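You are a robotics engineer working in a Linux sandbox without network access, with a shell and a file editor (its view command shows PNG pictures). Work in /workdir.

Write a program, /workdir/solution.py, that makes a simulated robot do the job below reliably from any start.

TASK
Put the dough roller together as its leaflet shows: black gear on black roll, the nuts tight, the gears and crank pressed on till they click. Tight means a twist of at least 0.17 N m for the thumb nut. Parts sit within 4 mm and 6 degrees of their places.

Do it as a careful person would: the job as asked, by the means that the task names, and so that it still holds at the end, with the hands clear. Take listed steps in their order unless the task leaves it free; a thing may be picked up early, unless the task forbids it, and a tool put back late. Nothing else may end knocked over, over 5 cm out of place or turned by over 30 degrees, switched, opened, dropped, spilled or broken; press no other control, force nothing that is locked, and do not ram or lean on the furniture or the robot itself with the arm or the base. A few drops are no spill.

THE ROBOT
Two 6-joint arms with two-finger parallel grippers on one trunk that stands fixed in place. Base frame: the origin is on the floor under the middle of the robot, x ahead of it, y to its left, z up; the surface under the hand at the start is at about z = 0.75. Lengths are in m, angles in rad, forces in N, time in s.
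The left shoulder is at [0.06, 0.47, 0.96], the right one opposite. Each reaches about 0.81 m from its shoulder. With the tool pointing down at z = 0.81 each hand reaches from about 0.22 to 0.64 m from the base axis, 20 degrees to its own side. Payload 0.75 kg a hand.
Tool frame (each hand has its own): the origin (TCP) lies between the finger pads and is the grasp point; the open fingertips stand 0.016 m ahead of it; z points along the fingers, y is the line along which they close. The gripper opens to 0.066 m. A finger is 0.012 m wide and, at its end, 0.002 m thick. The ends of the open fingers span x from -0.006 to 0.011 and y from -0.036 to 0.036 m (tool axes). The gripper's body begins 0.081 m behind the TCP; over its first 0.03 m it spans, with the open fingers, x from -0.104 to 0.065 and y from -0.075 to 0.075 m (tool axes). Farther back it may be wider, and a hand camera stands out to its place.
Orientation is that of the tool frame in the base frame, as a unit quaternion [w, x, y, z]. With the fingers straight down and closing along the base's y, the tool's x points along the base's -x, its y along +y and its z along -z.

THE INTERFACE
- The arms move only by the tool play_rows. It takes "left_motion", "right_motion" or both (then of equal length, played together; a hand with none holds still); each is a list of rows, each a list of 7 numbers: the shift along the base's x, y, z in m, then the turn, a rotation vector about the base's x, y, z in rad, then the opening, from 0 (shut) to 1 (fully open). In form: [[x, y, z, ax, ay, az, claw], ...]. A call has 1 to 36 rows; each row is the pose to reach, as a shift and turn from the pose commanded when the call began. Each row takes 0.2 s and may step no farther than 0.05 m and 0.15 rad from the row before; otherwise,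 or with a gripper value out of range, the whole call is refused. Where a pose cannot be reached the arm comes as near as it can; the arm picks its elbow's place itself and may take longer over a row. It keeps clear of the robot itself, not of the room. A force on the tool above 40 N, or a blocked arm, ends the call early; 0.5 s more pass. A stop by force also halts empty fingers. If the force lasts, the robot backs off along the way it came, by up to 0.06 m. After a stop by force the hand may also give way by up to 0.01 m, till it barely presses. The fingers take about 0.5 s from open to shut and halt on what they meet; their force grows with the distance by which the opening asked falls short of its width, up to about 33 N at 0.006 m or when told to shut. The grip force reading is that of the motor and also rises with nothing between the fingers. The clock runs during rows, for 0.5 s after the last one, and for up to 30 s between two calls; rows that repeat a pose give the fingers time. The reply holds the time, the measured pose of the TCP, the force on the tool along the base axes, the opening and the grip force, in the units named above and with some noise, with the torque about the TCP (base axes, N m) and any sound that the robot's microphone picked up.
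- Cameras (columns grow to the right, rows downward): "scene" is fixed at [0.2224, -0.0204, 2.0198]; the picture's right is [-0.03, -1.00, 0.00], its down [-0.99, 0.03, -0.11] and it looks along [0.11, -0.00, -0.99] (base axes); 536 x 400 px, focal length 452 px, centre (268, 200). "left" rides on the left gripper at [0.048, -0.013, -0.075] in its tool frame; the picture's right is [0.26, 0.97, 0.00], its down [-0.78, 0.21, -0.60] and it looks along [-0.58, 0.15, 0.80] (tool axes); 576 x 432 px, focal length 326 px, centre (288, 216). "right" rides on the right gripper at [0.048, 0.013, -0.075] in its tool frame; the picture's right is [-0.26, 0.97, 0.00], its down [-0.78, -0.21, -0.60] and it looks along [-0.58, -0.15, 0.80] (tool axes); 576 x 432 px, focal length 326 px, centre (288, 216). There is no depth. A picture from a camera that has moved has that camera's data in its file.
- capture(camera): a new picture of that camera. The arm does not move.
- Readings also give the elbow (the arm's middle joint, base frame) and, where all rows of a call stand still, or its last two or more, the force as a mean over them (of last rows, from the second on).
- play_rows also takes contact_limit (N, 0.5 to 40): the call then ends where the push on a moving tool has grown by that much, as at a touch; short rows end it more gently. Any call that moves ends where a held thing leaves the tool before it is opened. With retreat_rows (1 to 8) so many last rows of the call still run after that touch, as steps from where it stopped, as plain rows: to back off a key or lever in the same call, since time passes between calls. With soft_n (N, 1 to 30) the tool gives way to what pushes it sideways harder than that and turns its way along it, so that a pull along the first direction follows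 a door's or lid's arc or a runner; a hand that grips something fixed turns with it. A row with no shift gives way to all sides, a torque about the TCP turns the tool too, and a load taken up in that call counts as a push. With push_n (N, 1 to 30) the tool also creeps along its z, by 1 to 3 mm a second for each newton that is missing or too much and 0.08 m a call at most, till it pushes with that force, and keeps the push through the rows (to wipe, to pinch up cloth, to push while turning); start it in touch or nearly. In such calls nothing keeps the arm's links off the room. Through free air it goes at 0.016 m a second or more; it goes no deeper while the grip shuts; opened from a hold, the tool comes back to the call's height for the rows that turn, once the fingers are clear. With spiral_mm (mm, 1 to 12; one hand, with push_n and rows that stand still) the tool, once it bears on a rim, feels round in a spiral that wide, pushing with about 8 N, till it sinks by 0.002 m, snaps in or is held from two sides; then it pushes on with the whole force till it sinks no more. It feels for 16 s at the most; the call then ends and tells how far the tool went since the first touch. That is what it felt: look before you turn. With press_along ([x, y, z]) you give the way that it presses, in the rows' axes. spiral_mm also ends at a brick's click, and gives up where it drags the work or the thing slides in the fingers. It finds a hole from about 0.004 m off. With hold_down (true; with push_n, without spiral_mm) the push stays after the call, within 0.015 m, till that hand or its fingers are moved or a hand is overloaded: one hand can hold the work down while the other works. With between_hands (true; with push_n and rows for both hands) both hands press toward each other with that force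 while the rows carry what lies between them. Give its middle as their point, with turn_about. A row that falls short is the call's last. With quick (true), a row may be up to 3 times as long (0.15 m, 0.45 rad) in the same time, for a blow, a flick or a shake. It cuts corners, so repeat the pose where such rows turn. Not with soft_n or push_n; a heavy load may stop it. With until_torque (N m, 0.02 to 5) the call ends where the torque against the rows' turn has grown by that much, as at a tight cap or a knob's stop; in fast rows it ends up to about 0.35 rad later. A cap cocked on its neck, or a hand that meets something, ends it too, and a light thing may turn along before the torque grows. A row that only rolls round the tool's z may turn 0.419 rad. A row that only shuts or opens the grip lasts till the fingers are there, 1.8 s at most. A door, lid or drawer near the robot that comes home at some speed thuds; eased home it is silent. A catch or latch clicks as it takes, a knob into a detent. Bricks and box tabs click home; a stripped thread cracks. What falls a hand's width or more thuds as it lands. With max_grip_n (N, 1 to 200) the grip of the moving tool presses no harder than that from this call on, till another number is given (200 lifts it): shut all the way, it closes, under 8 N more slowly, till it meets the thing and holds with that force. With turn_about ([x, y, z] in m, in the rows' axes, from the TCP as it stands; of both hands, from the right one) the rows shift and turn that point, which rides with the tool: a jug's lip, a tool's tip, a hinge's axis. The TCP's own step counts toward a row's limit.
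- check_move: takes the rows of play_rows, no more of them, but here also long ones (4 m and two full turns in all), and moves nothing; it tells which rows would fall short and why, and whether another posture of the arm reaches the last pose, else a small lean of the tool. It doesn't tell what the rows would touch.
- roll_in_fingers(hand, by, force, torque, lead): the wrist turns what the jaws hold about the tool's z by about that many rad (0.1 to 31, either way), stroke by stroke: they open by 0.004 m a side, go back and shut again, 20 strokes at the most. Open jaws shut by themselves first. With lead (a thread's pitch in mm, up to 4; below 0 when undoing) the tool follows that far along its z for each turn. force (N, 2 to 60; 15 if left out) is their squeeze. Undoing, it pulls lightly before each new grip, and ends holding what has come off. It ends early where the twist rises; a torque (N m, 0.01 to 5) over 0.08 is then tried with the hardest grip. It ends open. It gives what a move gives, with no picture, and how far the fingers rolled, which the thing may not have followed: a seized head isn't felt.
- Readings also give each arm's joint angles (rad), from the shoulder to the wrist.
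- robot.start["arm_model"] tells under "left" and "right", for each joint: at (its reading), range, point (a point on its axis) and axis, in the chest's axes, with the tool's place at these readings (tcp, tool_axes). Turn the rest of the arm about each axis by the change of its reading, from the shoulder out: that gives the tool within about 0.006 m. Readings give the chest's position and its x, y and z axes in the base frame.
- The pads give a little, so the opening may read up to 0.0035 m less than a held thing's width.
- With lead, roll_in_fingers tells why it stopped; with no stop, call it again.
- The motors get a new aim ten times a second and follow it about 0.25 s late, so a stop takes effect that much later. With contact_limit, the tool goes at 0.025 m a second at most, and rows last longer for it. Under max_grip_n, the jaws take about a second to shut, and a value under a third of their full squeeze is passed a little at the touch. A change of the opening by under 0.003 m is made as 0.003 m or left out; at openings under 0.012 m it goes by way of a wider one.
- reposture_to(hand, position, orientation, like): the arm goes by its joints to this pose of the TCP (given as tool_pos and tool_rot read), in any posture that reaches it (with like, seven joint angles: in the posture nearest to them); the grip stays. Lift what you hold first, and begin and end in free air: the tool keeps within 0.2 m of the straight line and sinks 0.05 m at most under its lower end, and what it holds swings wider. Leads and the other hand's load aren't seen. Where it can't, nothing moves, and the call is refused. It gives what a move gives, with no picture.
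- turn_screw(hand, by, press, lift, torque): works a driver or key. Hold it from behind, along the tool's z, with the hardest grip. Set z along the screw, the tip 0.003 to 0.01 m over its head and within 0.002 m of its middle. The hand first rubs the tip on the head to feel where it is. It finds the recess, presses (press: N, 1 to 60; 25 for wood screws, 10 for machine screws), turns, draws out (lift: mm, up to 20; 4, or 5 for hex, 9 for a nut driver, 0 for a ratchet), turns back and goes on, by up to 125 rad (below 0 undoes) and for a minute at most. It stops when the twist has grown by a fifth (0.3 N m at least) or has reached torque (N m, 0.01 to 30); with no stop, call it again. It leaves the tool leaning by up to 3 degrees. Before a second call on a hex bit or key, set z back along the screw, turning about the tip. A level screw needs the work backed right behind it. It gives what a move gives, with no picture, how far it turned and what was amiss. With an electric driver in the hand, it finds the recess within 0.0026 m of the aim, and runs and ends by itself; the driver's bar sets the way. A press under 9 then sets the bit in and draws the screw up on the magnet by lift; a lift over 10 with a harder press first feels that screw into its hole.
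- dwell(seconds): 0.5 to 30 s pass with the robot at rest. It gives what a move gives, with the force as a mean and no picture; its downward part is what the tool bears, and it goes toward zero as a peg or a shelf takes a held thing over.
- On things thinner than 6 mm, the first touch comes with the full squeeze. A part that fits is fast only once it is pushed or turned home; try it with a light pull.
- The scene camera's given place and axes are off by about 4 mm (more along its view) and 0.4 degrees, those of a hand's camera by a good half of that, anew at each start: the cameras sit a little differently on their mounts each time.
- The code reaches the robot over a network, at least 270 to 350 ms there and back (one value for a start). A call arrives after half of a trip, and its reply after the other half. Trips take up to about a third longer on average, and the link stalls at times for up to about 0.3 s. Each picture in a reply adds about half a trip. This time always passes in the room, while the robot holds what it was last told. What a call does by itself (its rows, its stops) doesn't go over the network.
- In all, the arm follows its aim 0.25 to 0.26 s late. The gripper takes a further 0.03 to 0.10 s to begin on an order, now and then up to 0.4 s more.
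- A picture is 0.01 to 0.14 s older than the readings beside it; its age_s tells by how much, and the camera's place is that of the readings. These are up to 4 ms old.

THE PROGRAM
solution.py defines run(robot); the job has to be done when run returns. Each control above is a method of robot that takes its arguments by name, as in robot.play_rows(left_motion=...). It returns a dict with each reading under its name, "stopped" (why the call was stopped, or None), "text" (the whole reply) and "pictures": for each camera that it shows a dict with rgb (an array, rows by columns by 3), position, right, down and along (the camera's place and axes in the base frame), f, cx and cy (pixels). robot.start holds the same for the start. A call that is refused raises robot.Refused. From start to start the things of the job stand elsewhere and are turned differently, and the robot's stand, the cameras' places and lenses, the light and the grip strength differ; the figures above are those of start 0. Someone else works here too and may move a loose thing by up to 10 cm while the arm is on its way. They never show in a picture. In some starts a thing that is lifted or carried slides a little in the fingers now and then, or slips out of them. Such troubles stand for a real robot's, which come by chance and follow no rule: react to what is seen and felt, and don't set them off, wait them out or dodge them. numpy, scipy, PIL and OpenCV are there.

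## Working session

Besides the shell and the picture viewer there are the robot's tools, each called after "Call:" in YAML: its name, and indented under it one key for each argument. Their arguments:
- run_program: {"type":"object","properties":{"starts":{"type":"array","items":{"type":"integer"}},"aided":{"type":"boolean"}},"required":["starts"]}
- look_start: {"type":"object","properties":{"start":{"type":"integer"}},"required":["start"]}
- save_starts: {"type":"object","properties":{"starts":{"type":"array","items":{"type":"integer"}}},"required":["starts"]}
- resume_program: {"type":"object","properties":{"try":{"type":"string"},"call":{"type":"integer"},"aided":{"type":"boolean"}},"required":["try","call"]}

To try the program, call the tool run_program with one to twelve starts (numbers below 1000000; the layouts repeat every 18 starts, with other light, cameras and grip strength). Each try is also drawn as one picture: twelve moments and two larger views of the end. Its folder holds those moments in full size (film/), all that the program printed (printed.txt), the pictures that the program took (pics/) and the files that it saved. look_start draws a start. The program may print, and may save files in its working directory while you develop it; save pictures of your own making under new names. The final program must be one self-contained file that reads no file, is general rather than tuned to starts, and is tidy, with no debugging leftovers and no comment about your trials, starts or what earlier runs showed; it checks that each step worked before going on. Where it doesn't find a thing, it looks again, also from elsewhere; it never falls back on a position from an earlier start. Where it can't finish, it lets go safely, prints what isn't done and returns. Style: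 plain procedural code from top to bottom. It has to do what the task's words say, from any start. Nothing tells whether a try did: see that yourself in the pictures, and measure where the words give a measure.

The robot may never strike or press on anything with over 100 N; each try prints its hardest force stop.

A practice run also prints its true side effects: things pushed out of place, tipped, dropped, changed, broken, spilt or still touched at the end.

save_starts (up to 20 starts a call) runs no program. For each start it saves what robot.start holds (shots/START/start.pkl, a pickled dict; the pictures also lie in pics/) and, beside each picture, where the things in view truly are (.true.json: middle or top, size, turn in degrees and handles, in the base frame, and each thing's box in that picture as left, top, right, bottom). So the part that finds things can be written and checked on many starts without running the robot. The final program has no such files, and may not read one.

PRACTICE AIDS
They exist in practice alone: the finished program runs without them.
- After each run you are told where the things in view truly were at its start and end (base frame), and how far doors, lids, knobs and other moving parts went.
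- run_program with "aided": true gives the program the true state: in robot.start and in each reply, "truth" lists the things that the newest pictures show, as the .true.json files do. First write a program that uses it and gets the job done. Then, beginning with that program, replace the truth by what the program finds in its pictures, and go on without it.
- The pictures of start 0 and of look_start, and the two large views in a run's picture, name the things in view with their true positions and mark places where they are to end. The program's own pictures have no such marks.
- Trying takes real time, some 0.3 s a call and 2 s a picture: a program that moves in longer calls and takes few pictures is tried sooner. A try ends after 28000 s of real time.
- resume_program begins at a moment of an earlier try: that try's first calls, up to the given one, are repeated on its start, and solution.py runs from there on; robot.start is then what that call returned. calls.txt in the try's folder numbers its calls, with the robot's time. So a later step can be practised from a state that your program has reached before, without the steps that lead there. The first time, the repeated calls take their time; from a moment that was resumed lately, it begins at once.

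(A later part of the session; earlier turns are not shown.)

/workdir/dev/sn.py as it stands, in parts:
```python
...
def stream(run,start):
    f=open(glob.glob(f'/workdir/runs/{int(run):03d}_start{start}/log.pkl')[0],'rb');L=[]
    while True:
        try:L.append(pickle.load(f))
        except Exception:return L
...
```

Call:
run_program:
  starts: [1074,1092,1040,1043,1033,1028,1027,1029,1030,1031,1036,1039]
  aided: true

```text
start 1074: the program ran to its end; ended at 3413 s after 1564 calls; force stops 0; side effects: none; picture: runs/037_start1074/film.png
truly, at the start (base frame, m): roller frame middle [0.548, 0.035, 0.807], turned -85.0 degrees; flour catcher middle [0.631, -0.186, 0.767], turned -58.0 degrees; finger guard middle [0.73, 0.306, 0.752], turned 88.0 degrees; feed chute middle [0.706, 0.173, 0.769], turned 60.0 degrees; bearing block middle [0.4, -0.057, 0.763], turned 22.0 degrees; clamp bar middle [0.41, -0.244, 0.768], turned -166.0 degrees; bearing block middle [0.442, -0.523, 0.767], turned -153.0 degrees; clamp bar middle [0.483, -0.345, 0.768], turned -90.0 degrees; drive roll middle [0.411, 0.321, 0.779], turned 178.0 degrees; idler roll middle [0.473, 0.333, 0.779], turned 178.0 degrees; gear cover middle [0.801, -0.405, 0.806], turned 131.0 degrees; thumb nut middle [0.603, -0.577, 0.758], turned -108.0 degrees; thumb nut middle [0.443, -0.435, 0.766], turned -88.0 degrees; thumb nut middle [0.621, -0.494, 0.766], turned -18.0 degrees; thumb nut middle [0.682, -0.392, 0.766], turned -180.0 degrees; white roll gear middle [0.553, -0.405, 0.775], turned 180.0 degrees
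truly, at the end (base frame, m): roller frame middle [0.412, 0.003, 0.807], turned -89.0 degrees; flour catcher middle [0.411, 0.001, 0.771], turned -88.0 degrees; finger guard middle [0.378, 0.002, 0.838], turned -89.0 degrees; feed chute middle [0.461, 0.004, 0.853], turned -89.0 degrees; bearing block middle [0.413, -0.066, 0.829], turned 91.0 degrees; clamp bar middle [0.41, 0.074, 0.852], turned 92.0 degrees; bearing block middle [0.41, 0.073, 0.829], turned -88.0 degrees; clamp bar middle [0.413, -0.066, 0.852], turned 91.0 degrees; drive roll middle [0.396, -0.021, 0.834], turned 2.0 degrees; idler roll middle [0.427, -0.006, 0.834], turned 2.0 degrees; gear cover middle [0.414, -0.095, 0.818], turned -89.0 degrees; thumb nut middle [0.454, 0.074, 0.858], turned -18.0 degrees; thumb nut middle [0.369, -0.068, 0.858], turned -95.0 degrees; thumb nut middle [0.457, -0.066, 0.858], turned -112.0 degrees; thumb nut middle [0.366, 0.072, 0.858], turned -104.0 degrees; white roll gear middle [0.398, -0.093, 0.834], turned 2.0 degrees
not done [] 3413

start 1092: the program ran to its end; ended at 3651 s after 1712 calls; force stops 0; side effects: none; picture: runs/037_start1092/film.png
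truly, at the start (base frame, m): roller frame middle [0.548, 0.035, 0.807], turned -85.0 degrees; flour catcher middle [0.631, -0.186, 0.767], turned -58.0 degrees; finger guard middle [0.73, 0.306, 0.752], turned 88.0 degrees; feed chute middle [0.706, 0.173, 0.769], turned 60.0 degrees; bearing block middle [0.4, -0.057, 0.763], turned 22.0 degrees; clamp bar middle [0.41, -0.244, 0.768], turned -166.0 degrees; bearing block middle [0.442, -0.523, 0.767], turned -153.0 degrees; clamp bar middle [0.483, -0.345, 0.768], turned -90.0 degrees; drive roll middle [0.411, 0.321, 0.779], turned 178.0 degrees; idler roll middle [0.473, 0.333, 0.779], turned 178.0 degrees; gear cover middle [0.801, -0.405, 0.806], turned 131.0 degrees; thumb nut middle [0.603, -0.577, 0.758], turned -108.0 degrees; thumb nut middle [0.443, -0.435, 0.766], turned -88.0 degrees; thumb nut middle [0.621, -0.494, 0.766], turned -18.0 degrees; thumb nut middle [0.682, -0.392, 0.766], turned -180.0 degrees; white roll gear middle [0.553, -0.405, 0.775], turned 180.0 degrees
truly, at the end (base frame, m): roller frame middle [0.416, 0.002, 0.807], turned -89.0 degrees; flour catcher middle [0.415, 0.0, 0.771], turned -89.0 degrees; finger guard middle [0.383, 0.002, 0.838], turned -89.0 degrees; feed chute middle [0.465, 0.002, 0.853], turned -89.0 degrees; bearing block middle [0.417, -0.067, 0.829], turned 91.0 degrees; clamp bar middle [0.416, 0.073, 0.852], turned 91.0 degrees; bearing block middle [0.415, 0.073, 0.829], turned -89.0 degrees; clamp bar middle [0.418, -0.067, 0.852], turned 91.0 degrees; drive roll middle [0.4, -0.021, 0.834], turned 1.0 degrees; idler roll middle [0.432, -0.008, 0.834], turned 1.0 degrees; gear cover middle [0.418, -0.096, 0.818], turned -89.0 degrees; thumb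 nut middle [0.371, 0.072, 0.858], turned -9.0 degrees; thumb nut middle [0.373, -0.068, 0.858], turned -32.0 degrees; thumb nut middle [0.461, -0.067, 0.858], turned -141.0 degrees; thumb nut middle [0.459, 0.073, 0.858], turned 112.0 degrees; white roll gear middle [0.402, -0.093, 0.834], turned 1.0 degrees
not done [] 3651

start 1040: the program ran to its end; ended at 3278 s after 1553 calls; force stops 0; side effects: none; picture: runs/037_start1040/film.png
truly, at the start (base frame, m): roller frame middle [0.455, -0.066, 0.807], turned -95.0 degrees; flour catcher middle [0.476, -0.332, 0.767], turned -179.0 degrees; finger guard middle [0.561, 0.342, 0.756], turned 5.0 degrees; feed chute middle [0.649, 0.297, 0.775], turned -6.0 degrees; bearing block middle [0.663, -0.288, 0.763], turned 50.0 degrees; clamp bar middle [0.512, -0.231, 0.76], turned 86.0 degrees; bearing block middle [0.302, -0.158, 0.763], turned -132.0 degrees; clamp bar middle [0.375, -0.45, 0.768], turned -90.0 degrees; drive roll middle [0.322, 0.236, 0.779], turned -178.0 degrees; idler roll middle [0.384, 0.252, 0.779], turned -178.0 degrees; gear cover middle [0.398, -0.682, 0.806], turned 112.0 degrees; thumb nut middle [0.266, -0.555, 0.758], turned -65.0 degrees; thumb nut middle [0.276, -0.436, 0.76], turned -170.0 degrees; thumb nut middle [0.522, -0.67, 0.758], turned 167.0 degrees; thumb nut middle [0.343, -0.581, 0.766], turned -116.0 degrees; white roll gear middle [0.445, -0.51, 0.775], turned 180.0 degrees
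truly, at the end (base frame, m): roller frame middle [0.389, -0.115, 0.807], turned -90.0 degrees; flour catcher middle [0.392, -0.115, 0.771], turned -90.0 degrees; finger guard middle [0.356, -0.116, 0.838], turned -90.0 degrees; feed chute middle [0.438, -0.115, 0.853], turned -90.0 degrees; bearing block middle [0.389, -0.185, 0.829], turned -90.0 degrees; clamp bar middle [0.39, -0.185, 0.852], turned 91.0 degrees; bearing block middle [0.388, -0.045, 0.829], turned -90.0 degrees; clamp bar middle [0.39, -0.046, 0.852], turned -90.0 degrees; drive roll middle [0.373, -0.139, 0.834], turned 0.0 degrees; idler roll middle [0.405, -0.125, 0.834], turned 0.0 degrees; gear cover middle [0.39, -0.213, 0.818], turned -90.0 degrees; thumb nut middle [0.434, -0.185, 0.858], turned 145.0 degrees; thumb nut middle [0.346, -0.185, 0.858], turned -23.0 degrees; thumb nut middle [0.433, -0.045, 0.858], turned -132.0 degrees; thumb nut middle [0.345, -0.045, 0.858], turned 107.0 degrees; white roll gear middle [0.373, -0.211, 0.834], turned 0.0 degrees
not done [] 3278

start 1043: the program ran to its end; ended at 3588 s after 1586 calls; force stops 0; side effects: none; picture: runs/037_start1043/film.png
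truly, at the start (base frame, m): roller frame middle [0.524, -0.055, 0.807], turned -90.0 degrees; flour catcher middle [0.676, -0.305, 0.766], turned 88.0 degrees; finger guard middle [0.356, -0.012, 0.752], turned 98.0 degrees; feed chute middle [0.618, -0.085, 0.771], turned 95.0 degrees; bearing block middle [0.474, -0.359, 0.771], turned 85.0 degrees; clamp bar middle [0.391, -0.58, 0.768], turned 125.0 degrees; bearing block middle [0.357, -0.161, 0.763], turned 138.0 degrees; clamp bar middle [0.425, -0.45, 0.768], turned -90.0 degrees; drive roll middle [0.387, 0.231, 0.779], turned -179.0 degrees; idler roll middle [0.448, 0.246, 0.779], turned -179.0 degrees; gear cover middle [0.732, -0.51, 0.766], turned -78.0 degrees; thumb nut middle [0.455, -0.284, 0.766], turned -45.0 degrees; thumb nut middle [0.543, -0.58, 0.766], turned -97.0 degrees; thumb nut middle [0.308, -0.391, 0.758], turned -51.0 degrees; thumb nut middle [0.467, -0.65, 0.758], turned 12.0 degrees; white roll gear middle [0.495, -0.51, 0.775], turned 180.0 degrees
truly, at the end (base frame, m): roller frame middle [0.389, -0.032, 0.807], turned -86.0 degrees; flour catcher middle [0.391, -0.032, 0.771], turned 94.0 degrees; finger guard middle [0.355, -0.035, 0.837], turned -86.0 degrees; feed chute middle [0.437, -0.028, 0.853], turned -86.0 degrees; bearing block middle [0.393, -0.101, 0.829], turned -86.0 degrees; clamp bar middle [0.394, -0.101, 0.852], turned -86.0 degrees; bearing block middle [0.383, 0.038, 0.829], turned -86.0 degrees; clamp bar middle [0.384, 0.039, 0.852], turned 94.0 degrees; drive roll middle [0.374, -0.056, 0.834], turned 4.0 degrees; idler roll middle [0.404, -0.041, 0.834], turned 4.0 degrees; gear cover middle [0.396, -0.13, 0.818], turned -86.0 degrees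; thumb nut middle [0.349, -0.105, 0.858], turned -169.0 degrees; thumb nut middle [0.34, 0.035, 0.858], turned 130.0 degrees; thumb nut middle [0.428, 0.041, 0.858], turned 120.0 degrees; thumb nut middle [0.437, -0.099, 0.858], turned 154.0 degrees; hand crank middle [0.383, -0.174, 0.808], turned 4.0 degrees
not done [] 3587

start 1033: the program ran to its end; ended at 4629 s after 2017 calls; force stops 1, the hardest at 40 N; side effects: none; picture: runs/037_start1033/film.png
truly, at the start (base frame, m): roller frame middle [0.464, 0.044, 0.807], turned -96.0 degrees; flour catcher middle [0.57, -0.196, 0.767], turned -178.0 degrees; finger guard middle [0.705, 0.325, 0.752], turned -100.0 degrees; feed chute middle [0.633, 0.162, 0.765], turned 124.0 degrees; bearing block middle [0.29, -0.178, 0.771], turned -128.0 degrees; clamp bar middle [0.424, -0.53, 0.764], turned -120.0 degrees; bearing block middle [0.724, -0.287, 0.763], turned 4.0 degrees; clamp bar middle [0.375, -0.35, 0.768], turned -90.0 degrees; drive roll middle [0.315, 0.334, 0.779], turned -178.0 degrees; idler roll middle [0.377, 0.35, 0.779], turned -178.0 degrees; gear cover middle [0.44, -0.181, 0.814], turned -10.0 degrees; thumb nut middle [0.431, -0.286, 0.766], turned 91.0 degrees; thumb nut middle [0.564, -0.446, 0.766], turned -22.0 degrees; thumb nut middle [0.533, -0.599, 0.758], turned 147.0 degrees; thumb nut middle [0.368, -0.282, 0.766], turned -73.0 degrees; white roll gear middle [0.445, -0.41, 0.775], turned -180.0 degrees
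truly, at the end (base frame, m): roller frame middle [0.404, 0.022, 0.807], turned -88.0 degrees; flour catcher middle [0.406, 0.021, 0.771], turned 92.0 degrees; finger guard middle [0.371, 0.021, 0.838], turned -88.0 degrees; feed chute middle [0.453, 0.023, 0.853], turned -88.0 degrees; bearing block middle [0.406, -0.048, 0.829], turned -88.0 degrees; clamp bar middle [0.402, 0.092, 0.852], turned 92.0 degrees; bearing block middle [0.401, 0.092, 0.829], turned -88.0 degrees; clamp bar middle [0.408, -0.047, 0.852], turned -88.0 degrees; drive roll middle [0.389, -0.002, 0.834], turned 2.0 degrees; idler roll middle [0.42, 0.013, 0.834], turned 2.0 degrees; gear cover middle [0.408, -0.076, 0.818], turned -88.0 degrees; thumb nut middle [0.445, 0.094, 0.858], turned 49.0 degrees; thumb nut middle [0.358, 0.09, 0.858], turned -76.0 degrees; thumb nut middle [0.451, -0.046, 0.858], turned -100.0 degrees; thumb nut middle [0.363, -0.05, 0.858], turned -72.0 degrees; white roll gear middle [0.391, -0.074, 0.834], turned 2.0 degrees
not done [] 4628

start 1028: the program ran to its end; ended at 4968 s after 2077 calls; force stops 0; side effects: ro cover on the floor; picture: runs/037_start1028/film.png
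truly, at the start (base frame, m): roller frame middle [0.462, 0.05, 0.807], turned -88.0 degrees; flour catcher middle [0.623, -0.127, 0.764], turned -14.0 degrees; finger guard middle [0.671, 0.253, 0.752], turned -99.0 degrees; feed chute middle [0.563, 0.331, 0.803], turned -87.0 degrees; bearing block middle [0.303, -0.22, 0.771], turned -153.0 degrees; clamp bar middle [0.399, -0.25, 0.768], turned -73.0 degrees; bearing block middle [0.304, -0.066, 0.763], turned -55.0 degrees; clamp bar middle [0.373, -0.356, 0.768], turned -90.0 degrees; drive roll middle [0.315, 0.316, 0.779], turned -176.0 degrees; idler roll middle [0.376, 0.334, 0.779], turned -176.0 degrees; gear cover middle [0.293, -0.457, 0.814], turned 155.0 degrees; thumb nut middle [0.466, -0.372, 0.766], turned 117.0 degrees; thumb nut middle [0.403, -0.546, 0.758], turned -1.0 degrees; thumb nut middle [0.663, -0.441, 0.758], turned -162.0 degrees; thumb nut middle [0.407, -0.133, 0.758], turned -23.0 degrees; white roll gear middle [0.444, -0.415, 0.775], turned -180.0 degrees
truly, at the end (base frame, m): roller frame middle [0.403, 0.009, 0.807], turned -91.0 degrees; flour catcher middle [0.403, 0.007, 0.771], turned -91.0 degrees; finger guard middle [0.671, 0.253, 0.752], turned -99.0 degrees; feed chute middle [0.563, 0.331, 0.803], turned -87.0 degrees; bearing block middle [0.401, -0.06, 0.829], turned -91.0 degrees; clamp bar middle [0.404, 0.079, 0.852], turned -91.0 degrees; bearing block middle [0.404, 0.079, 0.829], turned 89.0 degrees; clamp bar middle [0.402, -0.06, 0.852], turned 89.0 degrees; drive roll middle [0.387, -0.014, 0.834], turned -1.0 degrees; idler roll middle [0.419, -0.001, 0.834], turned -1.0 degrees; thumb nut middle [0.36, 0.08, 0.858], turned 106.0 degrees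; thumb nut middle [0.446, -0.062, 0.858], turned -66.0 degrees; thumb nut middle [0.448, 0.078, 0.858], turned 145.0 degrees; thumb nut middle [0.358, -0.06, 0.858], turned -6.0 degrees; white roll gear middle [0.386, -0.086, 0.834], turned -1.0 degrees; black roll gear middle [0.417, -0.087, 0.834], turned 179.0 degrees
not done ['cover', 'crank', 'guard', 'chute'] 4968

start 1027: the program ran to its end; ended at 2973 s after 1361 calls; force stops 0; side effects: none; picture: runs/037_start1027/film.png
truly, at the start (base frame, m): roller frame middle [0.577, 0.015, 0.807], turned -84.0 degrees; flour catcher middle [0.722, -0.203, 0.766], turned 77.0 degrees; finger guard middle [0.572, 0.438, 0.756], turned 15.0 degrees; feed chute middle [0.663, 0.42, 0.785], turned 119.0 degrees; bearing block middle [0.76, -0.348, 0.763], turned 41.0 degrees; clamp bar middle [0.644, -0.514, 0.766], turned -117.0 degrees; bearing block middle [0.544, -0.229, 0.771], turned -164.0 degrees; clamp bar middle [0.475, -0.35, 0.768], turned -90.0 degrees; drive roll middle [0.42, 0.324, 0.779], turned -177.0 degrees; idler roll middle [0.481, 0.341, 0.779], turned -177.0 degrees; gear cover middle [0.554, -0.582, 0.806], turned 93.0 degrees; thumb nut middle [0.439, -0.049, 0.758], turned 56.0 degrees; thumb nut middle [0.63, -0.401, 0.766], turned 94.0 degrees; thumb nut middle [0.388, -0.322, 0.766], turned 41.0 degrees; thumb nut middle [0.453, -0.387, 0.766], turned -83.0 degrees; white roll gear middle [0.545, -0.41, 0.775], turned 180.0 degrees
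truly, at the end (base frame, m): roller frame middle [0.413, -0.004, 0.807], turned -90.0 degrees; flour catcher middle [0.413, -0.004, 0.771], turned 90.0 degrees; finger guard middle [0.38, -0.003, 0.837], turned -90.0 degrees; feed chute middle [0.462, -0.004, 0.853], turned -90.0 degrees; bearing block middle [0.413, 0.067, 0.829], turned 90.0 degrees; clamp bar middle [0.414, 0.066, 0.852], turned -90.0 degrees; bearing block middle [0.414, -0.073, 0.829], turned 90.0 degrees; clamp bar middle [0.414, -0.074, 0.852], turned 90.0 degrees; drive roll middle [0.398, -0.027, 0.834], turned 1.0 degrees; idler roll middle [0.429, -0.014, 0.834], turned 0.0 degrees; gear cover middle [0.414, -0.102, 0.818], turned -90.0 degrees; thumb nut middle [0.37, -0.074, 0.858], turned 19.0 degrees; thumb nut middle [0.457, 0.066, 0.858], turned -173.0 degrees; thumb nut middle [0.369, 0.066, 0.858], turned -122.0 degrees; thumb nut middle [0.458, -0.074, 0.858], turned -161.0 degrees; white roll gear middle [0.398, -0.099, 0.834], turned -179.0 degrees
not done [] 2973

start 1029: the program ran to its end; ended at 3608 s after 1598 calls; force stops 0; side effects: none; picture: runs/037_start1029/film.png
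truly, at the start (base frame, m): roller frame middle [0.525, 0.04, 0.807], turned -90.0 degrees; flour catcher middle [0.627, -0.169, 0.767], turned -67.0 degrees; finger guard middle [0.526, 0.197, 0.762], turned -169.0 degrees; feed chute middle [0.386, 0.169, 0.781], turned -13.0 degrees; bearing block middle [0.369, -0.018, 0.763], turned 92.0 degrees; clamp bar middle [0.385, -0.156, 0.768], turned 78.0 degrees; bearing block middle [0.693, -0.333, 0.769], turned -24.0 degrees; clamp bar middle [0.442, -0.326, 0.768], turned -87.0 degrees; drive roll middle [0.368, 0.317, 0.779], turned 180.0 degrees; idler roll middle [0.43, 0.33, 0.779], turned 180.0 degrees; gear cover middle [0.589, -0.437, 0.814], turned 172.0 degrees; thumb nut middle [0.353, -0.08, 0.758], turned -33.0 degrees; thumb nut middle [0.545, -0.284, 0.766], turned 141.0 degrees; thumb nut middle [0.505, -0.115, 0.762], turned -11.0 degrees; thumb nut middle [0.679, -0.481, 0.762], turned 4.0 degrees; white roll gear middle [0.515, -0.382, 0.775], turned -177.0 degrees
truly, at the end (base frame, m): roller frame middle [0.399, 0.01, 0.807], turned -90.0 degrees; flour catcher middle [0.401, 0.01, 0.771], turned -90.0 degrees; finger guard middle [0.366, 0.009, 0.838], turned -90.0 degrees; feed chute middle [0.448, 0.009, 0.853], turned -90.0 degrees; bearing block middle [0.4, -0.06, 0.829], turned -90.0 degrees; clamp bar middle [0.4, 0.079, 0.852], turned -90.0 degrees; bearing block middle [0.399, 0.08, 0.829], turned -90.0 degrees; clamp bar middle [0.4, -0.06, 0.852], turned 90.0 degrees; drive roll middle [0.384, -0.014, 0.834], turned -180.0 degrees; idler roll middle [0.415, -0.001, 0.834], turned 0.0 degrees; gear cover middle [0.399, -0.088, 0.818], turned -90.0 degrees; thumb nut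 middle [0.355, -0.06, 0.858], turned -145.0 degrees; thumb nut middle [0.443, -0.06, 0.858], turned -47.0 degrees; thumb nut middle [0.355, 0.08, 0.858], turned -140.0 degrees; thumb nut middle [0.443, 0.08, 0.858], turned 115.0 degrees; white roll gear middle [0.384, -0.086, 0.834], turned -180.0 degrees
not done [] 3608

start 1030: the program ran to its end; ended at 2932 s after 1373 calls; force stops 0; side effects: none; picture: runs/037_start1030/film.png
truly, at the start (base frame, m): roller frame middle [0.467, -0.006, 0.807], turned -85.0 degrees; flour catcher middle [0.518, -0.23, 0.767], turned -166.0 degrees; finger guard middle [0.31, -0.059, 0.752], turned 117.0 degrees; feed chute middle [0.607, 0.282, 0.774], turned 127.0 degrees; bearing block middle [0.35, -0.205, 0.77], turned -16.0 degrees; clamp bar middle [0.309, -0.516, 0.768], turned -108.0 degrees; bearing block middle [0.734, -0.387, 0.763], turned 29.0 degrees; clamp bar middle [0.375, -0.4, 0.768], turned -90.0 degrees; drive roll middle [0.303, 0.274, 0.779], turned -180.0 degrees; idler roll middle [0.365, 0.289, 0.779], turned -180.0 degrees; gear cover middle [0.685, -0.594, 0.806], turned -176.0 degrees; thumb nut middle [0.516, -0.458, 0.766], turned -58.0 degrees; thumb nut middle [0.393, -0.609, 0.758], turned 147.0 degrees; thumb nut middle [0.293, -0.257, 0.766], turned -89.0 degrees; thumb nut middle [0.28, -0.645, 0.758], turned -167.0 degrees; white roll gear middle [0.445, -0.46, 0.775], turned 180.0 degrees
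truly, at the end (base frame, m): roller frame middle [0.404, -0.002, 0.807], turned -91.0 degrees; flour catcher middle [0.406, -0.004, 0.771], turned 89.0 degrees; finger guard middle [0.371, -0.002, 0.838], turned -91.0 degrees; feed chute middle [0.453, -0.003, 0.853], turned -91.0 degrees; bearing block middle [0.404, -0.072, 0.829], turned -91.0 degrees; clamp bar middle [0.405, 0.068, 0.852], turned 89.0 degrees; bearing block middle [0.404, 0.068, 0.829], turned 90.0 degrees; clamp bar middle [0.404, -0.072, 0.852], turned -90.0 degrees; drive roll middle [0.388, -0.026, 0.834], turned 0.0 degrees; idler roll middle [0.419, -0.012, 0.834], turned 0.0 degrees; gear cover middle [0.403, -0.1, 0.818], turned -91.0 degrees; thumb nut middle [0.447, -0.073, 0.858], turned 84.0 degrees; thumb nut middle [0.359, -0.072, 0.858], turned -120.0 degrees; thumb nut middle [0.361, 0.068, 0.858], turned 151.0 degrees; thumb nut middle [0.449, 0.067, 0.858], turned 32.0 degrees; white roll gear middle [0.388, -0.098, 0.834], turned 1.0 degrees
not done [] 2932

start 1031: the program ran to its end; ended at 2791 s after 1297 calls; force stops 0; side effects: none; picture: runs/037_start1031/film.png
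truly, at the start (base frame, m): roller frame middle [0.522, -0.029, 0.807], turned -84.0 degrees; flour catcher middle [0.722, -0.234, 0.764], turned -175.0 degrees; finger guard middle [0.602, 0.377, 0.756], turned -3.0 degrees; feed chute middle [0.67, 0.274, 0.769], turned -60.0 degrees; bearing block middle [0.36, 0.015, 0.763], turned -136.0 degrees; clamp bar middle [0.322, -0.565, 0.76], turned -6.0 degrees; bearing block middle [0.565, -0.516, 0.771], turned 176.0 degrees; clamp bar middle [0.452, -0.371, 0.768], turned -91.0 degrees; drive roll middle [0.368, 0.274, 0.779], turned -179.0 degrees; idler roll middle [0.43, 0.289, 0.779], turned -179.0 degrees; gear cover middle [0.491, -0.609, 0.806], turned 89.0 degrees; thumb nut middle [0.432, -0.326, 0.766], turned 14.0 degrees; thumb nut middle [0.356, -0.275, 0.762], turned -123.0 degrees; thumb nut middle [0.565, -0.448, 0.766], turned -154.0 degrees; thumb nut middle [0.416, -0.566, 0.758], turned 39.0 degrees; white roll gear middle [0.521, -0.432, 0.775], turned 179.0 degrees
truly, at the end (base frame, m): roller frame middle [0.408, -0.007, 0.807], turned -89.0 degrees; flour catcher middle [0.408, -0.009, 0.771], turned -89.0 degrees; finger guard middle [0.374, -0.008, 0.838], turned -89.0 degrees; feed chute middle [0.457, -0.007, 0.853], turned -89.0 degrees; bearing block middle [0.406, 0.063, 0.829], turned -89.0 degrees; clamp bar middle [0.408, 0.064, 0.852], turned 91.0 degrees; bearing block middle [0.409, -0.076, 0.829], turned -89.0 degrees; clamp bar middle [0.41, -0.077, 0.852], turned -89.0 degrees; drive roll middle [0.393, -0.031, 0.834], turned 1.0 degrees; idler roll middle [0.424, -0.016, 0.834], turned 2.0 degrees; gear cover middle [0.409, -0.105, 0.818], turned -89.0 degrees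; thumb nut middle [0.453, -0.076, 0.858], turned 115.0 degrees; thumb nut middle [0.363, 0.063, 0.858], turned 31.0 degrees; thumb nut middle [0.365, -0.077, 0.858], turned 82.0 degrees; thumb nut middle [0.451, 0.064, 0.858], turned 26.0 degrees; white roll gear middle [0.395, -0.103, 0.834], turned -179.0 degrees
not done [] 2791

start 1036: the program ran to its end; ended at 2960 s after 1367 calls; force stops 0; side effects: none; picture: runs/037_start1036/film.png
truly, at the start (base frame, m): roller frame middle [0.522, -0.027, 0.807], turned -92.0 degrees; flour catcher middle [0.365, -0.05, 0.759], turned 162.0 degrees; finger guard middle [0.517, 0.392, 0.756], turned 30.0 degrees; feed chute middle [0.665, 0.236, 0.782], turned 65.0 degrees; bearing block middle [0.328, -0.285, 0.769], turned -25.0 degrees; clamp bar middle [0.425, -0.35, 0.768], turned -90.0 degrees; bearing block middle [0.714, -0.163, 0.763], turned 28.0 degrees; clamp bar middle [0.425, -0.4, 0.768], turned -90.0 degrees; drive roll middle [0.379, 0.259, 0.779], turned -174.0 degrees; idler roll middle [0.439, 0.28, 0.779], turned -174.0 degrees; gear cover middle [0.509, -0.267, 0.814], turned 147.0 degrees; thumb nut middle [0.322, -0.162, 0.758], turned 21.0 degrees; thumb nut middle [0.4, -0.615, 0.758], turned -109.0 degrees; thumb nut middle [0.6, -0.593, 0.758], turned 52.0 degrees; thumb nut middle [0.684, -0.436, 0.762], turned 83.0 degrees; white roll gear middle [0.495, -0.46, 0.775], turned 180.0 degrees
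truly, at the end (base frame, m): roller frame middle [0.404, -0.007, 0.807], turned -90.0 degrees; flour catcher middle [0.403, -0.009, 0.771], turned 90.0 degrees; finger guard middle [0.37, -0.008, 0.838], turned -90.0 degrees; feed chute middle [0.453, -0.007, 0.853], turned -90.0 degrees; bearing block middle [0.405, -0.077, 0.829], turned 90.0 degrees; clamp bar middle [0.404, 0.063, 0.852], turned -90.0 degrees; bearing block middle [0.403, 0.063, 0.829], turned 91.0 degrees; clamp bar middle [0.405, -0.076, 0.852], turned -89.0 degrees; drive roll middle [0.388, -0.031, 0.834], turned 1.0 degrees; idler roll middle [0.42, -0.017, 0.834], turned 1.0 degrees; gear cover middle [0.405, -0.105, 0.818], turned -90.0 degrees; thumb nut middle [0.361, -0.078, 0.858], turned -86.0 degrees; thumb nut middle [0.359, 0.062, 0.858], turned 8.0 degrees; thumb nut middle [0.449, -0.077, 0.858], turned 69.0 degrees; thumb nut middle [0.447, 0.063, 0.858], turned 126.0 degrees; white roll gear middle [0.389, -0.103, 0.834], turned 1.0 degrees
not done [] 2960

start 1039: the program ran to its end; ended at 3242 s after 1547 calls; force stops 0; side effects: none; picture: runs/037_start1039/film.png
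truly, at the start (base frame, m): roller frame middle [0.557, 0.042, 0.807], turned -86.0 degrees; flour catcher middle [0.534, -0.192, 0.767], turned -38.0 degrees; finger guard middle [0.514, 0.41, 0.772], turned 88.0 degrees; feed chute middle [0.747, 0.424, 0.769], turned -40.0 degrees; bearing block middle [0.41, -0.09, 0.763], turned -46.0 degrees; clamp bar middle [0.734, -0.198, 0.766], turned 138.0 degrees; bearing block middle [0.746, -0.338, 0.766], turned 49.0 degrees; clamp bar middle [0.475, -0.35, 0.768], turned -90.0 degrees; drive roll middle [0.408, 0.338, 0.779], turned -179.0 degrees; idler roll middle [0.469, 0.353, 0.779], turned -179.0 degrees; gear cover middle [0.689, -0.452, 0.814], turned 104.0 degrees; thumb nut middle [0.476, -0.58, 0.758], turned 62.0 degrees; thumb nut middle [0.483, -0.529, 0.758], turned 164.0 degrees; thumb nut middle [0.412, -0.565, 0.758], turned 56.0 degrees; thumb nut middle [0.672, -0.543, 0.758], turned 90.0 degrees; white roll gear middle [0.545, -0.41, 0.775], turned 180.0 degrees
truly, at the end (base frame, m): roller frame middle [0.418, 0.005, 0.807], turned -89.0 degrees; flour catcher middle [0.419, 0.003, 0.771], turned -89.0 degrees; finger guard middle [0.384, 0.005, 0.838], turned -89.0 degrees; feed chute middle [0.467, 0.005, 0.853], turned -89.0 degrees; bearing block middle [0.418, -0.065, 0.829], turned 91.0 degrees; clamp bar middle [0.417, 0.075, 0.852], turned 90.0 degrees; bearing block middle [0.416, 0.075, 0.829], turned 91.0 degrees; clamp bar middle [0.419, -0.065, 0.852], turned 91.0 degrees; drive roll middle [0.401, -0.019, 0.834], turned 1.0 degrees; idler roll middle [0.433, -0.005, 0.834], turned 1.0 degrees; gear cover middle [0.418, -0.093, 0.818], turned -89.0 degrees; thumb nut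 middle [0.373, 0.075, 0.858], turned 179.0 degrees; thumb nut middle [0.374, -0.065, 0.858], turned -164.0 degrees; thumb nut middle [0.462, -0.065, 0.858], turned -99.0 degrees; thumb nut middle [0.461, 0.075, 0.858], turned 148.0 degrees; white roll gear middle [0.402, -0.091, 0.834], turned -179.0 degrees
not done [] 3242
```

```bash
cd /workdir; for s in 1074 1092 1040 1043 1033 1028 1027 1029 1030 1031 1036 1039; do echo "== $s"; grep "SETBACK\|NOT DONE\|ERROR\|PUSH\|robot's body\|FRAME MOVED\|GIVEN\|force" runs/037_start$s/trace.txt | grep -v "nut NOT DONE" | cut -c1-150 | head -24; done
```

```text
== 1074
[143 402s cpu44 p43] SETBACK stopped: stopped in row 5 (right hand): the held thing left the tool; the commanded pose is now the measured one
[143 402s cpu44 p43] RECOVERY SETBACK the tray has slipped out of the fingers
[1365 2868s cpu137 p256] PUSH guard left  [11.68 22.59  0.   -0.    0.    1.66] [ 0.45 -0.44 -0.78] [-59.13   8.54  60.2 ]
[1377 2918s cpu152 p258] PUSH guard left  [20.21 49.94  0.    0.   -0.   20.25] [ 0.69 -0.12 -0.72] [-63.77   5.82  53.51]
[1389 2965s cpu165 p260] PUSH guard left  [ 4.98 32.37  0.    0.   -0.   -5.42] [ 0.6  -0.08 -0.79] [-65.45   3.83  51.03]
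[1400 3011s cpu179 p262] PUSH guard left  [-10.63  14.54   0.    -0.    -0.    12.85] [ 0.7   0.06 -0.72] [40.71 -9.45 -2.06]
[1415 3059s cpu194 p264] PUSH guard left  [15.19 36.3   0.    0.    0.   29.58] [ 0.73  0.04 -0.68] [-43.33   4.32  64.98]
[1426 3106s cpu205 p266] PUSH guard left  [-26.44  -1.76   0.    -0.     0.    17.38] [ 0.68 -0.31 -0.66] [29.31 -8.69 12.44]
== 1092
[1232 2492s cpu106 p206] SETBACK the fingers missed the cover
[1338 2708s cpu117 p227] SETBACK stopped: stopped in row 29 (right hand): the held thing left the tool; the commanded pose is now the measured one
[1338 2708s cpu117 p227] RECOVERY SETBACK the crank has slipped out of the fingers
[1370 2776s cpu122 p239] SETBACK stopped: stopped in row 6 (right hand): the held thing left the tool; the commanded pose is now the measured one
[1370 2776s cpu122 p239] RECOVERY SETBACK the crank has slipped out of the fingers
[1432 2941s cpu144 p253] PUSH guard left  [21.25 44.38  0.   -0.   -0.   -2.92] [ 0.4  -0.5  -0.77] [-62.62   4.67  58.01]
[1448 2997s cpu159 p256] PUSH guard left  [16.32 34.81  0.    0.   -0.   12.49] [ 0.56 -0.42 -0.71] [-51.     3.39  62.96]
[1462 3048s cpu170 p258] PUSH guard left  [-20.46   8.47   0.    -0.     0.    14.57] [ 0.47 -0.31 -0.83] [42.92 -9.44 39.67]
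[1477 3091s cpu185 p260] PUSH guard left  [ -3.57 -34.59   0.    -0.    -0.    19.63] [ 0.57 -0.27 -0.78] [63.34 -1.72 12.42]
[1488 3138s cpu197 p262] PUSH guard left  [ 5.53 21.91  0.   -0.    0.   -2.86] [ 0.69 -0.18 -0.7 ] [-16.3    7.05  62.86]
[1502 3187s cpu208 p264] PUSH guard left  [-17.4   -3.06   0.     0.     0.    15.65] [ 0.56 -0.34 -0.76] [42.3 -8.6 22. ]
== 1040
[1435 2996s cpu153 p259] PUSH guard left drag [-101.4    35.45    0.      0.      0.      0.  ] [ 0.31 -0.25 -0.92] [ 24.7  -11.46  36.58]
== 1043
[433 972s cpu76 p120] SETBACK the bar is not where it was
[1103 2274s cpu117 p230] SETBACK the fingers missed the white gear
[1316 2724s cpu154 p269] PUSH guard left  [ 16.09 -15.11   0.    -0.    -0.    -0.57] [ 0.35 -0.05 -0.93] [65.51 -2.05 16.88]
[1328 2773s cpu172 p271] PUSH guard left  [-14.01  15.55   0.     0.    -0.    -1.42] [ 0.63 -0.28 -0.72] [-74.38   4.22  53.12]
[1339 2821s cpu193 p273] PUSH guard left  [19.65 -6.65  0.   -0.    0.   -1.44] [ 0.52 -0.02 -0.85] [59.21 -0.13 47.71]
[1351 2868s cpu212 p275] PUSH guard left  [ 14.31 -13.89   0.    -0.    -0.     1.95] [ 0.23 -0.09 -0.97] [67.82 -0.97 21.66]
[1363 2918s cpu229 p277] PUSH guard left  [19.76 -3.22  0.    0.    0.    0.78] [ 0.33 -0.29 -0.9 ] [60.4   1.43 55.5 ]
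[1375 2960s cpu246 p279] PUSH guard left  [11.82 18.86  0.    0.    0.   -1.94] [ 0.41  0.08 -0.91] [ 4.54  8.16 65.27]
[1387 3008s cpu261 p281] PUSH guard left  [-12.38 -13.09   0.    -0.     0.     8.11] [ 0.77  0.1  -0.63] [ 15.76 -10.28  13.88]
[1403 3065s cpu277 p283] PUSH guard left drag [-32.48   2.64   0.     0.     0.     0.  ] [ 0.71  0.22 -0.66] [-12.34 -13.7   36.65]
[1431 3151s cpu300 p292] PUSH guard left  [25.23 -0.16  0.    0.    0.   -2.49] [ 0.53 -0.28 -0.8 ] [54.85  4.99 61.69]
[1444 3203s cpu317 p294] PUSH guard left  [-12.    38.97   0.    -0.     0.     2.63] [ 0.53 -0.08 -0.84] [-28.49  12.47  62.99]
[1456 3248s cpu334 p296] PUSH guard left drag [-39.54   3.57   0.     0.     0.     0.  ] [ 0.41 -0.11 -0.91] [ 26.59 -11.89  21.94]
[1467 3290s cpu355 p298] PUSH guard left  [-23.05  18.62   0.    -0.    -0.    -1.06] [ 0.65  0.01 -0.76] [-72.14   0.71  37.76]
[1479 3340s cpu376 p300] PUSH guard left  [-37.28   5.25   0.    -0.    -0.     3.02] [ 0.51 -0.1  -0.85] [-69.38  -4.08  10.88]
== 1033
[222 564s cpu79 p60] PUSH block right  [-21.6   -4.13   0.    -0.    -0.   -50.93] [ 0.69  0.01 -0.72] [ 28.99 -30.28  26.  ]
[251 661s cpu81 p65] SETBACK stopped: stopped in row 36 (right hand): the held thing left the tool; the commanded pose is now the measured one
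[251 661s cpu81 p65] RECOVERY SETBACK the block has slipped out of the fingers
[273 720s cpu125 p73] PUSH block left drag [ 7.9  81.44  0.    0.    0.    0.  ] [ 0.27 -0.49 -0.83] [ 22.5  -21.28   6.77]
[298 819s cpu167 p81] PUSH block left drag [-22.9  99.4   0.    0.    0.    0. ] [ 0.19 -0.11 -0.98] [20.74 14.18 13.  ]
[324 928s cpu210 p89] PUSH block left drag [  0.31 101.29   0.     0.     0.     0.  ] [ 0.29 -0.2  -0.94] [ 21.   -10.1   18.99]
[394 1128s cpu221 p105] SETBACK the fingers missed the block
[445 1255s cpu226 p121] FRAME MOVED
[971 2374s cpu258 p217] SETBACK the nut does not go in
[1310 3132s cpu280 p268] SETBACK the nut does not go in
[1643 3766s cpu298 p313] play_rows stopped in row 3 (right hand): the force on the tool passed its limit at 40 N (the readings are from after the stop
[1643 3766s cpu298 p313] SETBACK stopped: stopped in row 3 (right hand): the force on the tool passed its limit at 40 N (the readings are from after t
[1882 4323s cpu335 p358] PUSH guard left  [-48.7   19.51   0.    -0.     0.    28.38] [ 0.58  0.08 -0.81] [-1.5  19.19 81.43]
== 1028
[1204 2573s cpu121 p268] SETBACK the cover is not to be found
[1314 2870s cpu129 p316] SETBACK the cover is not to be found
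[1421 3153s cpu138 p364] SETBACK the cover is not to be found
[1530 3442s cpu147 p413] SETBACK the cover is not to be found
[1639 3746s cpu157 p462] SETBACK the cover is not to be found
[1746 4031s cpu166 p510] SETBACK the cover is not to be found
[1855 4349s cpu174 p558] SETBACK the cover is not to be found
[1966 4673s cpu182 p606] SETBACK the cover is not to be found
[2076 4964s cpu190 p654] SETBACK the cover is not to be found
== 1027
[260 646s cpu73 p72] PUSH block right drag [-10.47 -89.13   0.     0.     0.     0.  ] [ 0.7  -0.09 -0.71] [-11.5  -22.13  37.  ]
[286 740s cpu93 p81] PUSH block right  [-12.1  -16.89   0.     0.    -0.    49.25] [ 0.67 -0.08 -0.74] [26.33 28.83 26.  ]
== 1029
[84 260s cpu47 p29] SETBACK the fingers missed the guard
[88 269s cpu73 p31] PUSH guard left drag [ 45.8  -10.39   0.     0.     0.     0.  ] [ 0.2  -0.22 -0.95] [12.17 -9.52 19.5 ]
[369 926s cpu128 p91] PUSH block right  [ 20.78 -48.43   0.    -0.     0.   -15.53] [ 0.32 -0.03 -0.95] [ 21.75 -15.33  21.7 ]
[395 1030s cpu160 p100] PUSH block right  [ 29.89  -0.95   0.    -0.     0.   -60.47] [ 0.53 -0.01 -0.85] [ 21.24 -26.63   1.42]
[428 1135s cpu163 p105] SETBACK stopped: stopped in row 5 (right hand): the arm was blocked; the commanded pose is now the measured one
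[1361 3082s cpu233 p265] SETBACK the fingers missed the cover
== 1030
[248 616s cpu66 p65] PUSH block right  [-37.64 -49.8    0.    -0.    -0.    30.48] [ 0.67  0.19 -0.71] [-29.53 -12.61  26.  ]
[274 703s cpu86 p73] PUSH block right  [-8.6  52.42  0.    0.    0.   39.41] [ 0.72 -0.03 -0.69] [12.85 53.86 15.16]
== 1031
== 1036
[238 602s cpu52 p63] SETBACK stopped: stopped in row 6 (right hand): the held thing left the tool; the commanded pose is now the measured one
[238 602s cpu52 p63] RECOVERY SETBACK the block has slipped out of the fingers
[283 686s cpu69 p76] PUSH block right  [ 10.21 -37.05   0.     0.     0.    59.97] [ 0.56  0.54 -0.64] [10.36 54.46 22.04]
[296 742s cpu82 p78] PUSH block right drag [-62.52  70.84   0.     0.     0.     0.  ] [ 0.61  0.47 -0.64] [  0.37 -29.6   36.75]
[310 802s cpu101 p80] PUSH block right  [-26.1    9.21   0.     0.     0.    33.23] [ 0.73  0.27 -0.63] [-28.21 -14.42  26.  ]
[322 849s cpu121 p82] PUSH block right  [-61.7   -0.27   0.    -0.    -0.    54.39] [ 0.46  0.26 -0.85] [-29.26 -15.82  21.28]
[1251 2738s cpu189 p244] SETBACK stopped: stopped in row 10 (left hand): the held thing left the tool; the commanded pose is now the measured one
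[1251 2738s cpu189 p244] RECOVERY SETBACK the guard has slipped out of the fingers
== 1039
[270 660s cpu75 p72] PUSH block right  [  9.53 -35.04   0.     0.     0.    43.33] [ 0.59 -0.03 -0.81] [-32.71 -32.82  28.88]
```

```bash
cd /workdir && grep -n "cover\|PLAN" runs/037_start1028/trace.txt | cut -c1-220 | head -50; python3 - <<'E'
import sys; sys.path.insert(0,'/workdir/dev')
from sn import stream
last=None
for l in stream(37,1028):
    if l.get('truth'):
        c=[t for t in l['truth'] if 'cover' in t['name']]
        if c and (last is None or max(abs(a-b) for a,b in zip(c[0]['centre'],last))>0.001):
            last=c[0]['centre'];print(l['call'],last,l['where'][-4:])
        if c: seen=(l['call'],l['where'][-4:])
print(seen)
E
```

```text
1:[61 171s cpu10 p24] stock cover 0.72 at [ 293. -458.  813.] up [0.01 0.   1.  ] err [ 0. -1. -1.] tilt 0
50:[167 467s cpu59 p52] PLAN tray 4.6 right [ 0.  60.5 12. ] [ 0.28 -0.07 -0.96] [ 0.2  -0.18 -0.96] None
58:[190 520s cpu60 p58] PLAN tray 1.2 right [12.  60.5 12. ] [ 0.08  0.04 -1.  ] [ 0.09 -0.   -1.  ] [0. 0.]
75:[256 666s cpu65 p73] PLAN block 0.0 left [ 0.  0. 18.] [-0.  0. -1.] [-0. -0. -1.] [-70.1   0. ]
99:[297 749s cpu67 p84] PLAN block 0.0 right [ 0.  0. 18.] [ 0.01  0.01 -1.  ] [-0. -0. -1.] [70.1  0. ]
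123:[339 828s cpu70 p95] PLAN idler roll 0.3 left [3. 0. 0.] [ 0.  0. -1.] [ 0.26 -0.01 -0.97] [ 0.  15.5]
144:[381 900s cpu73 p105] PLAN drive roll 0.7 left [3. 0. 0.] [-0.1  -0.01 -0.99] [ 0.87 -0.02 -0.5 ] [  0.  -15.5]
165:[422 989s cpu77 p118] PLAN bar 0.0 right [ 0.  0. 15.] [-0. -0. -1.] [-0. -0. -1.] [70.1  0. ]
186:[463 1064s cpu80 p128] PLAN bar 0.7 right [ 0.  0. 16.] [-0.15  0.48 -0.87] [ 0.01  0.5  -0.87] [-70.1   0. ]
211:[517 1173s cpu87 p140] PLAN nut 0.0 right [ 0.  0. 11.] [ 0.  0. -1.] [-0. -0. -1.] [ 70.1 -44.1]
247:[608 1357s cpu91 p151] PLAN nut 0.1 right [ 0.  0. 11.] [ 0. -0. -1.] [-0. -0. -1.] [70.1 44.1]
290:[698 1542s cpu95 p165] PLAN nut 2.9 right [ 0.  0. 11.] [ 0.24 -0.44 -0.87] [ 0.49  0.12 -0.87] [-70.1 -44.1]
312:[734 1611s cpu98 p175] PLAN nut 0.1 left [ 0.  0. 11.] [ 0.03  0.02 -1.  ] [-0. -0. -1.] [-70.1 -44.1]
379:[852 1824s cpu100 p183] PLAN nut 3.1 right [ 0.  0. 11.] [ 0.48  0.52 -0.71] [ 0.69  0.17 -0.71] [-70.1  44.1]
401:[894 1912s cpu103 p193] PLAN nut 0.1 left [ 0.  0. 11.] [ 0.03  0.02 -1.  ] [-0. -0. -1.] [-70.1  44.1]
465:[1002 2097s cpu106 p201] PLAN black gear 0.7 right [20.3  0.   0. ] [ 0.19  0.26 -0.95] [-0.48  0.27 -0.84] [87.  15.5]
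504:[1051 2194s cpu110 p214] PLAN white gear 0.6 right [20.3  0.   0. ] [ 0.06  0.5  -0.86] [ 0.76  0.48 -0.43] [ 87.  -15.5]
537:[1101 2290s cpu113 p222] inspect cover 0.2 at [ 251. -442.  800.] up [ 0.36  0.93 -0.07] err [ -38. -350.  784.] tilt 90
538:[1113 2321s cpu115 p228] inspect cover 0.19 at [ 247. -485.  805.] up [-0.28  0.95  0.12] err [ -42. -393.  789.] tilt 90
539:[1145 2411s cpu117 p242] inspect cover 0.17 at [ 247. -433.  788.] up [-1.   -0.02  0.  ] err [ -42. -341.  772.] tilt 90
540:[1176 2496s cpu119 p256] inspect cover 0.17 at [ 301. -428.  813.] up [-0.05 -0.11  0.99] err [  12. -336.  797.] tilt 90
541:[1204 2573s cpu121 p268] SETBACK the cover is not to be found
542:[1208 2584s cpu122 p270] inspect cover 0.13 at [ 259. -450.  804.] up [ 0.02  0.98 -0.18] err [ -30. -358.  788.] tilt 90
543:[1220 2615s cpu123 p276] inspect cover 0.18 at [ 300. -444.  810.] up [-0.13  0.99  0.01] err [  11. -352.  794.] tilt 90
544:[1251 2689s cpu125 p290] inspect cover 0.24 at [ 289. -438.  805.] up [ 0.28 -0.96 -0.07] err [   0. -346.  789.] tilt 90
545:[1285 2790s cpu128 p304] inspect cover 0.19 at [ 265. -423.  790.] up [-0.98 -0.2  -0.01] err [ -24. -331.  774.] tilt 90
546:[1314 2870s cpu129 p316] SETBACK the cover is not to be found
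547:[1318 2881s cpu130 p318] inspect cover 0.18 at [ 252. -478.  807.] up [-0.2   0.98  0.05] err [ -37. -386.  791.] tilt 90
548:[1330 2905s cpu132 p324] inspect cover 0.16 at [ 267. -433.  821.] up [ 0.07 -0.31  0.95] err [ -22. -341.  805.] tilt 90
549:[1362 3004s cpu134 p338] inspect cover 0.21 at [ 280. -436.  802.] up [-0.13  0.99 -0.01] err [  -9. -344.  786.] tilt 90
550:[1394 3088s cpu136 p352] inspect cover 0.19 at [ 282. -435.  799.] up [-0.19 -0.98 -0.  ] err [  -7. -343.  783.] tilt 90
551:[1421 3153s cpu138 p364] SETBACK the cover is not to be found
552:[1425 3161s cpu139 p366] inspect cover 0.25 at [ 289. -434.  811.] up [ 0.23  0.97 -0.01] err [  -0. -342.  795.] tilt 90
553:[1427 3165s cpu140 p367] inspect cover 0.19 at [ 288. -434.  811.] up [0.23 0.97 0.01] err [  -1. -342.  795.] tilt 90
554:[1439 3194s cpu141 p373] inspect cover 0.18 at [ 285. -424.  802.] up [-0.22 -0.98  0.03] err [  -4. -332.  786.] tilt 90
555:[1470 3278s cpu144 p387] inspect cover 0.16 at [ 276. -472.  813.] up [ 0.21 -0.08  0.97] err [ -13. -380.  797.] tilt 90
556:[1502 3365s cpu146 p401] inspect cover 0.11 at [ 250. -481.  804.] up [-0.16 -0.98 -0.11] err [ -39. -389.  788.] tilt 90
557:[1530 3442s cpu147 p413] SETBACK the cover is not to be found
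558:[1534 3456s cpu148 p415] inspect cover 0.15 at [ 288. -432.  820.] up [-0.27 -0.06  0.96] err [  -1. -340.  804.] tilt 90
559:[1547 3485s cpu150 p421] inspect cover 0.2 at [ 309. -436.  805.] up [ 0.03 -1.    0.01] err [  20. -344.  789.] tilt 90
560:[1578 3572s cpu152 p435] inspect cover 0.14 at [ 244. -464.  800.] up [-0.08  0.97 -0.21] err [ -45. -372.  784.] tilt 90
561:[1611 3672s cpu155 p449] inspect cover 0.29 at [ 293. -427.  814.] up [-0.35  0.93 -0.11] err [   4. -335.  798.] tilt 90
562:[1613 3676s cpu156 p450] inspect cover 0.18 at [ 305. -451.  804.] up [ 0.01 -1.    0.03] err [  16. -359.  788.] tilt 90
563:[1639 3746s cpu157 p462] SETBACK the cover is not to be found
564:[1643 3756s cpu158 p464] inspect cover 0.21 at [ 283. -426.  803.] up [0.21 0.98 0.04] err [  -6. -334.  787.] tilt 90
565:[1655 3784s cpu160 p470] inspect cover 0.21 at [ 300. -430.  798.] up [-0.15 -0.99 -0.01] err [  11. -338.  782.] tilt 90
566:[1687 3875s cpu162 p484] inspect cover 0.21 at [ 286. -415.  810.] up [-0.23 -0.97  0.06] err [  -3. -323.  794.] tilt 90
567:[1718 3958s cpu164 p498] inspect cover 0.19 at [ 272. -431.  794.] up [ 0.11 -0.99  0.05] err [ -17. -339.  778.] tilt 90
568:[1746 4031s cpu166 p510] SETBACK the cover is not to be found
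569:[1750 4041s cpu167 p512] inspect cover 0.23 at [ 284. -426.  801.] up [-0.21  0.98 -0.01] err [  -5. -334.  785.] tilt 90
5 [0.293, -0.457, 0.814] ['get_ready', 'first_views', 'survey', 'look']
1065 [0.289, -0.092, 0.016] ['<lambda>', 'work_on', 'pick', 'look']
(2076, ['look_round', 'sweep', 'visit', 'look'])
```

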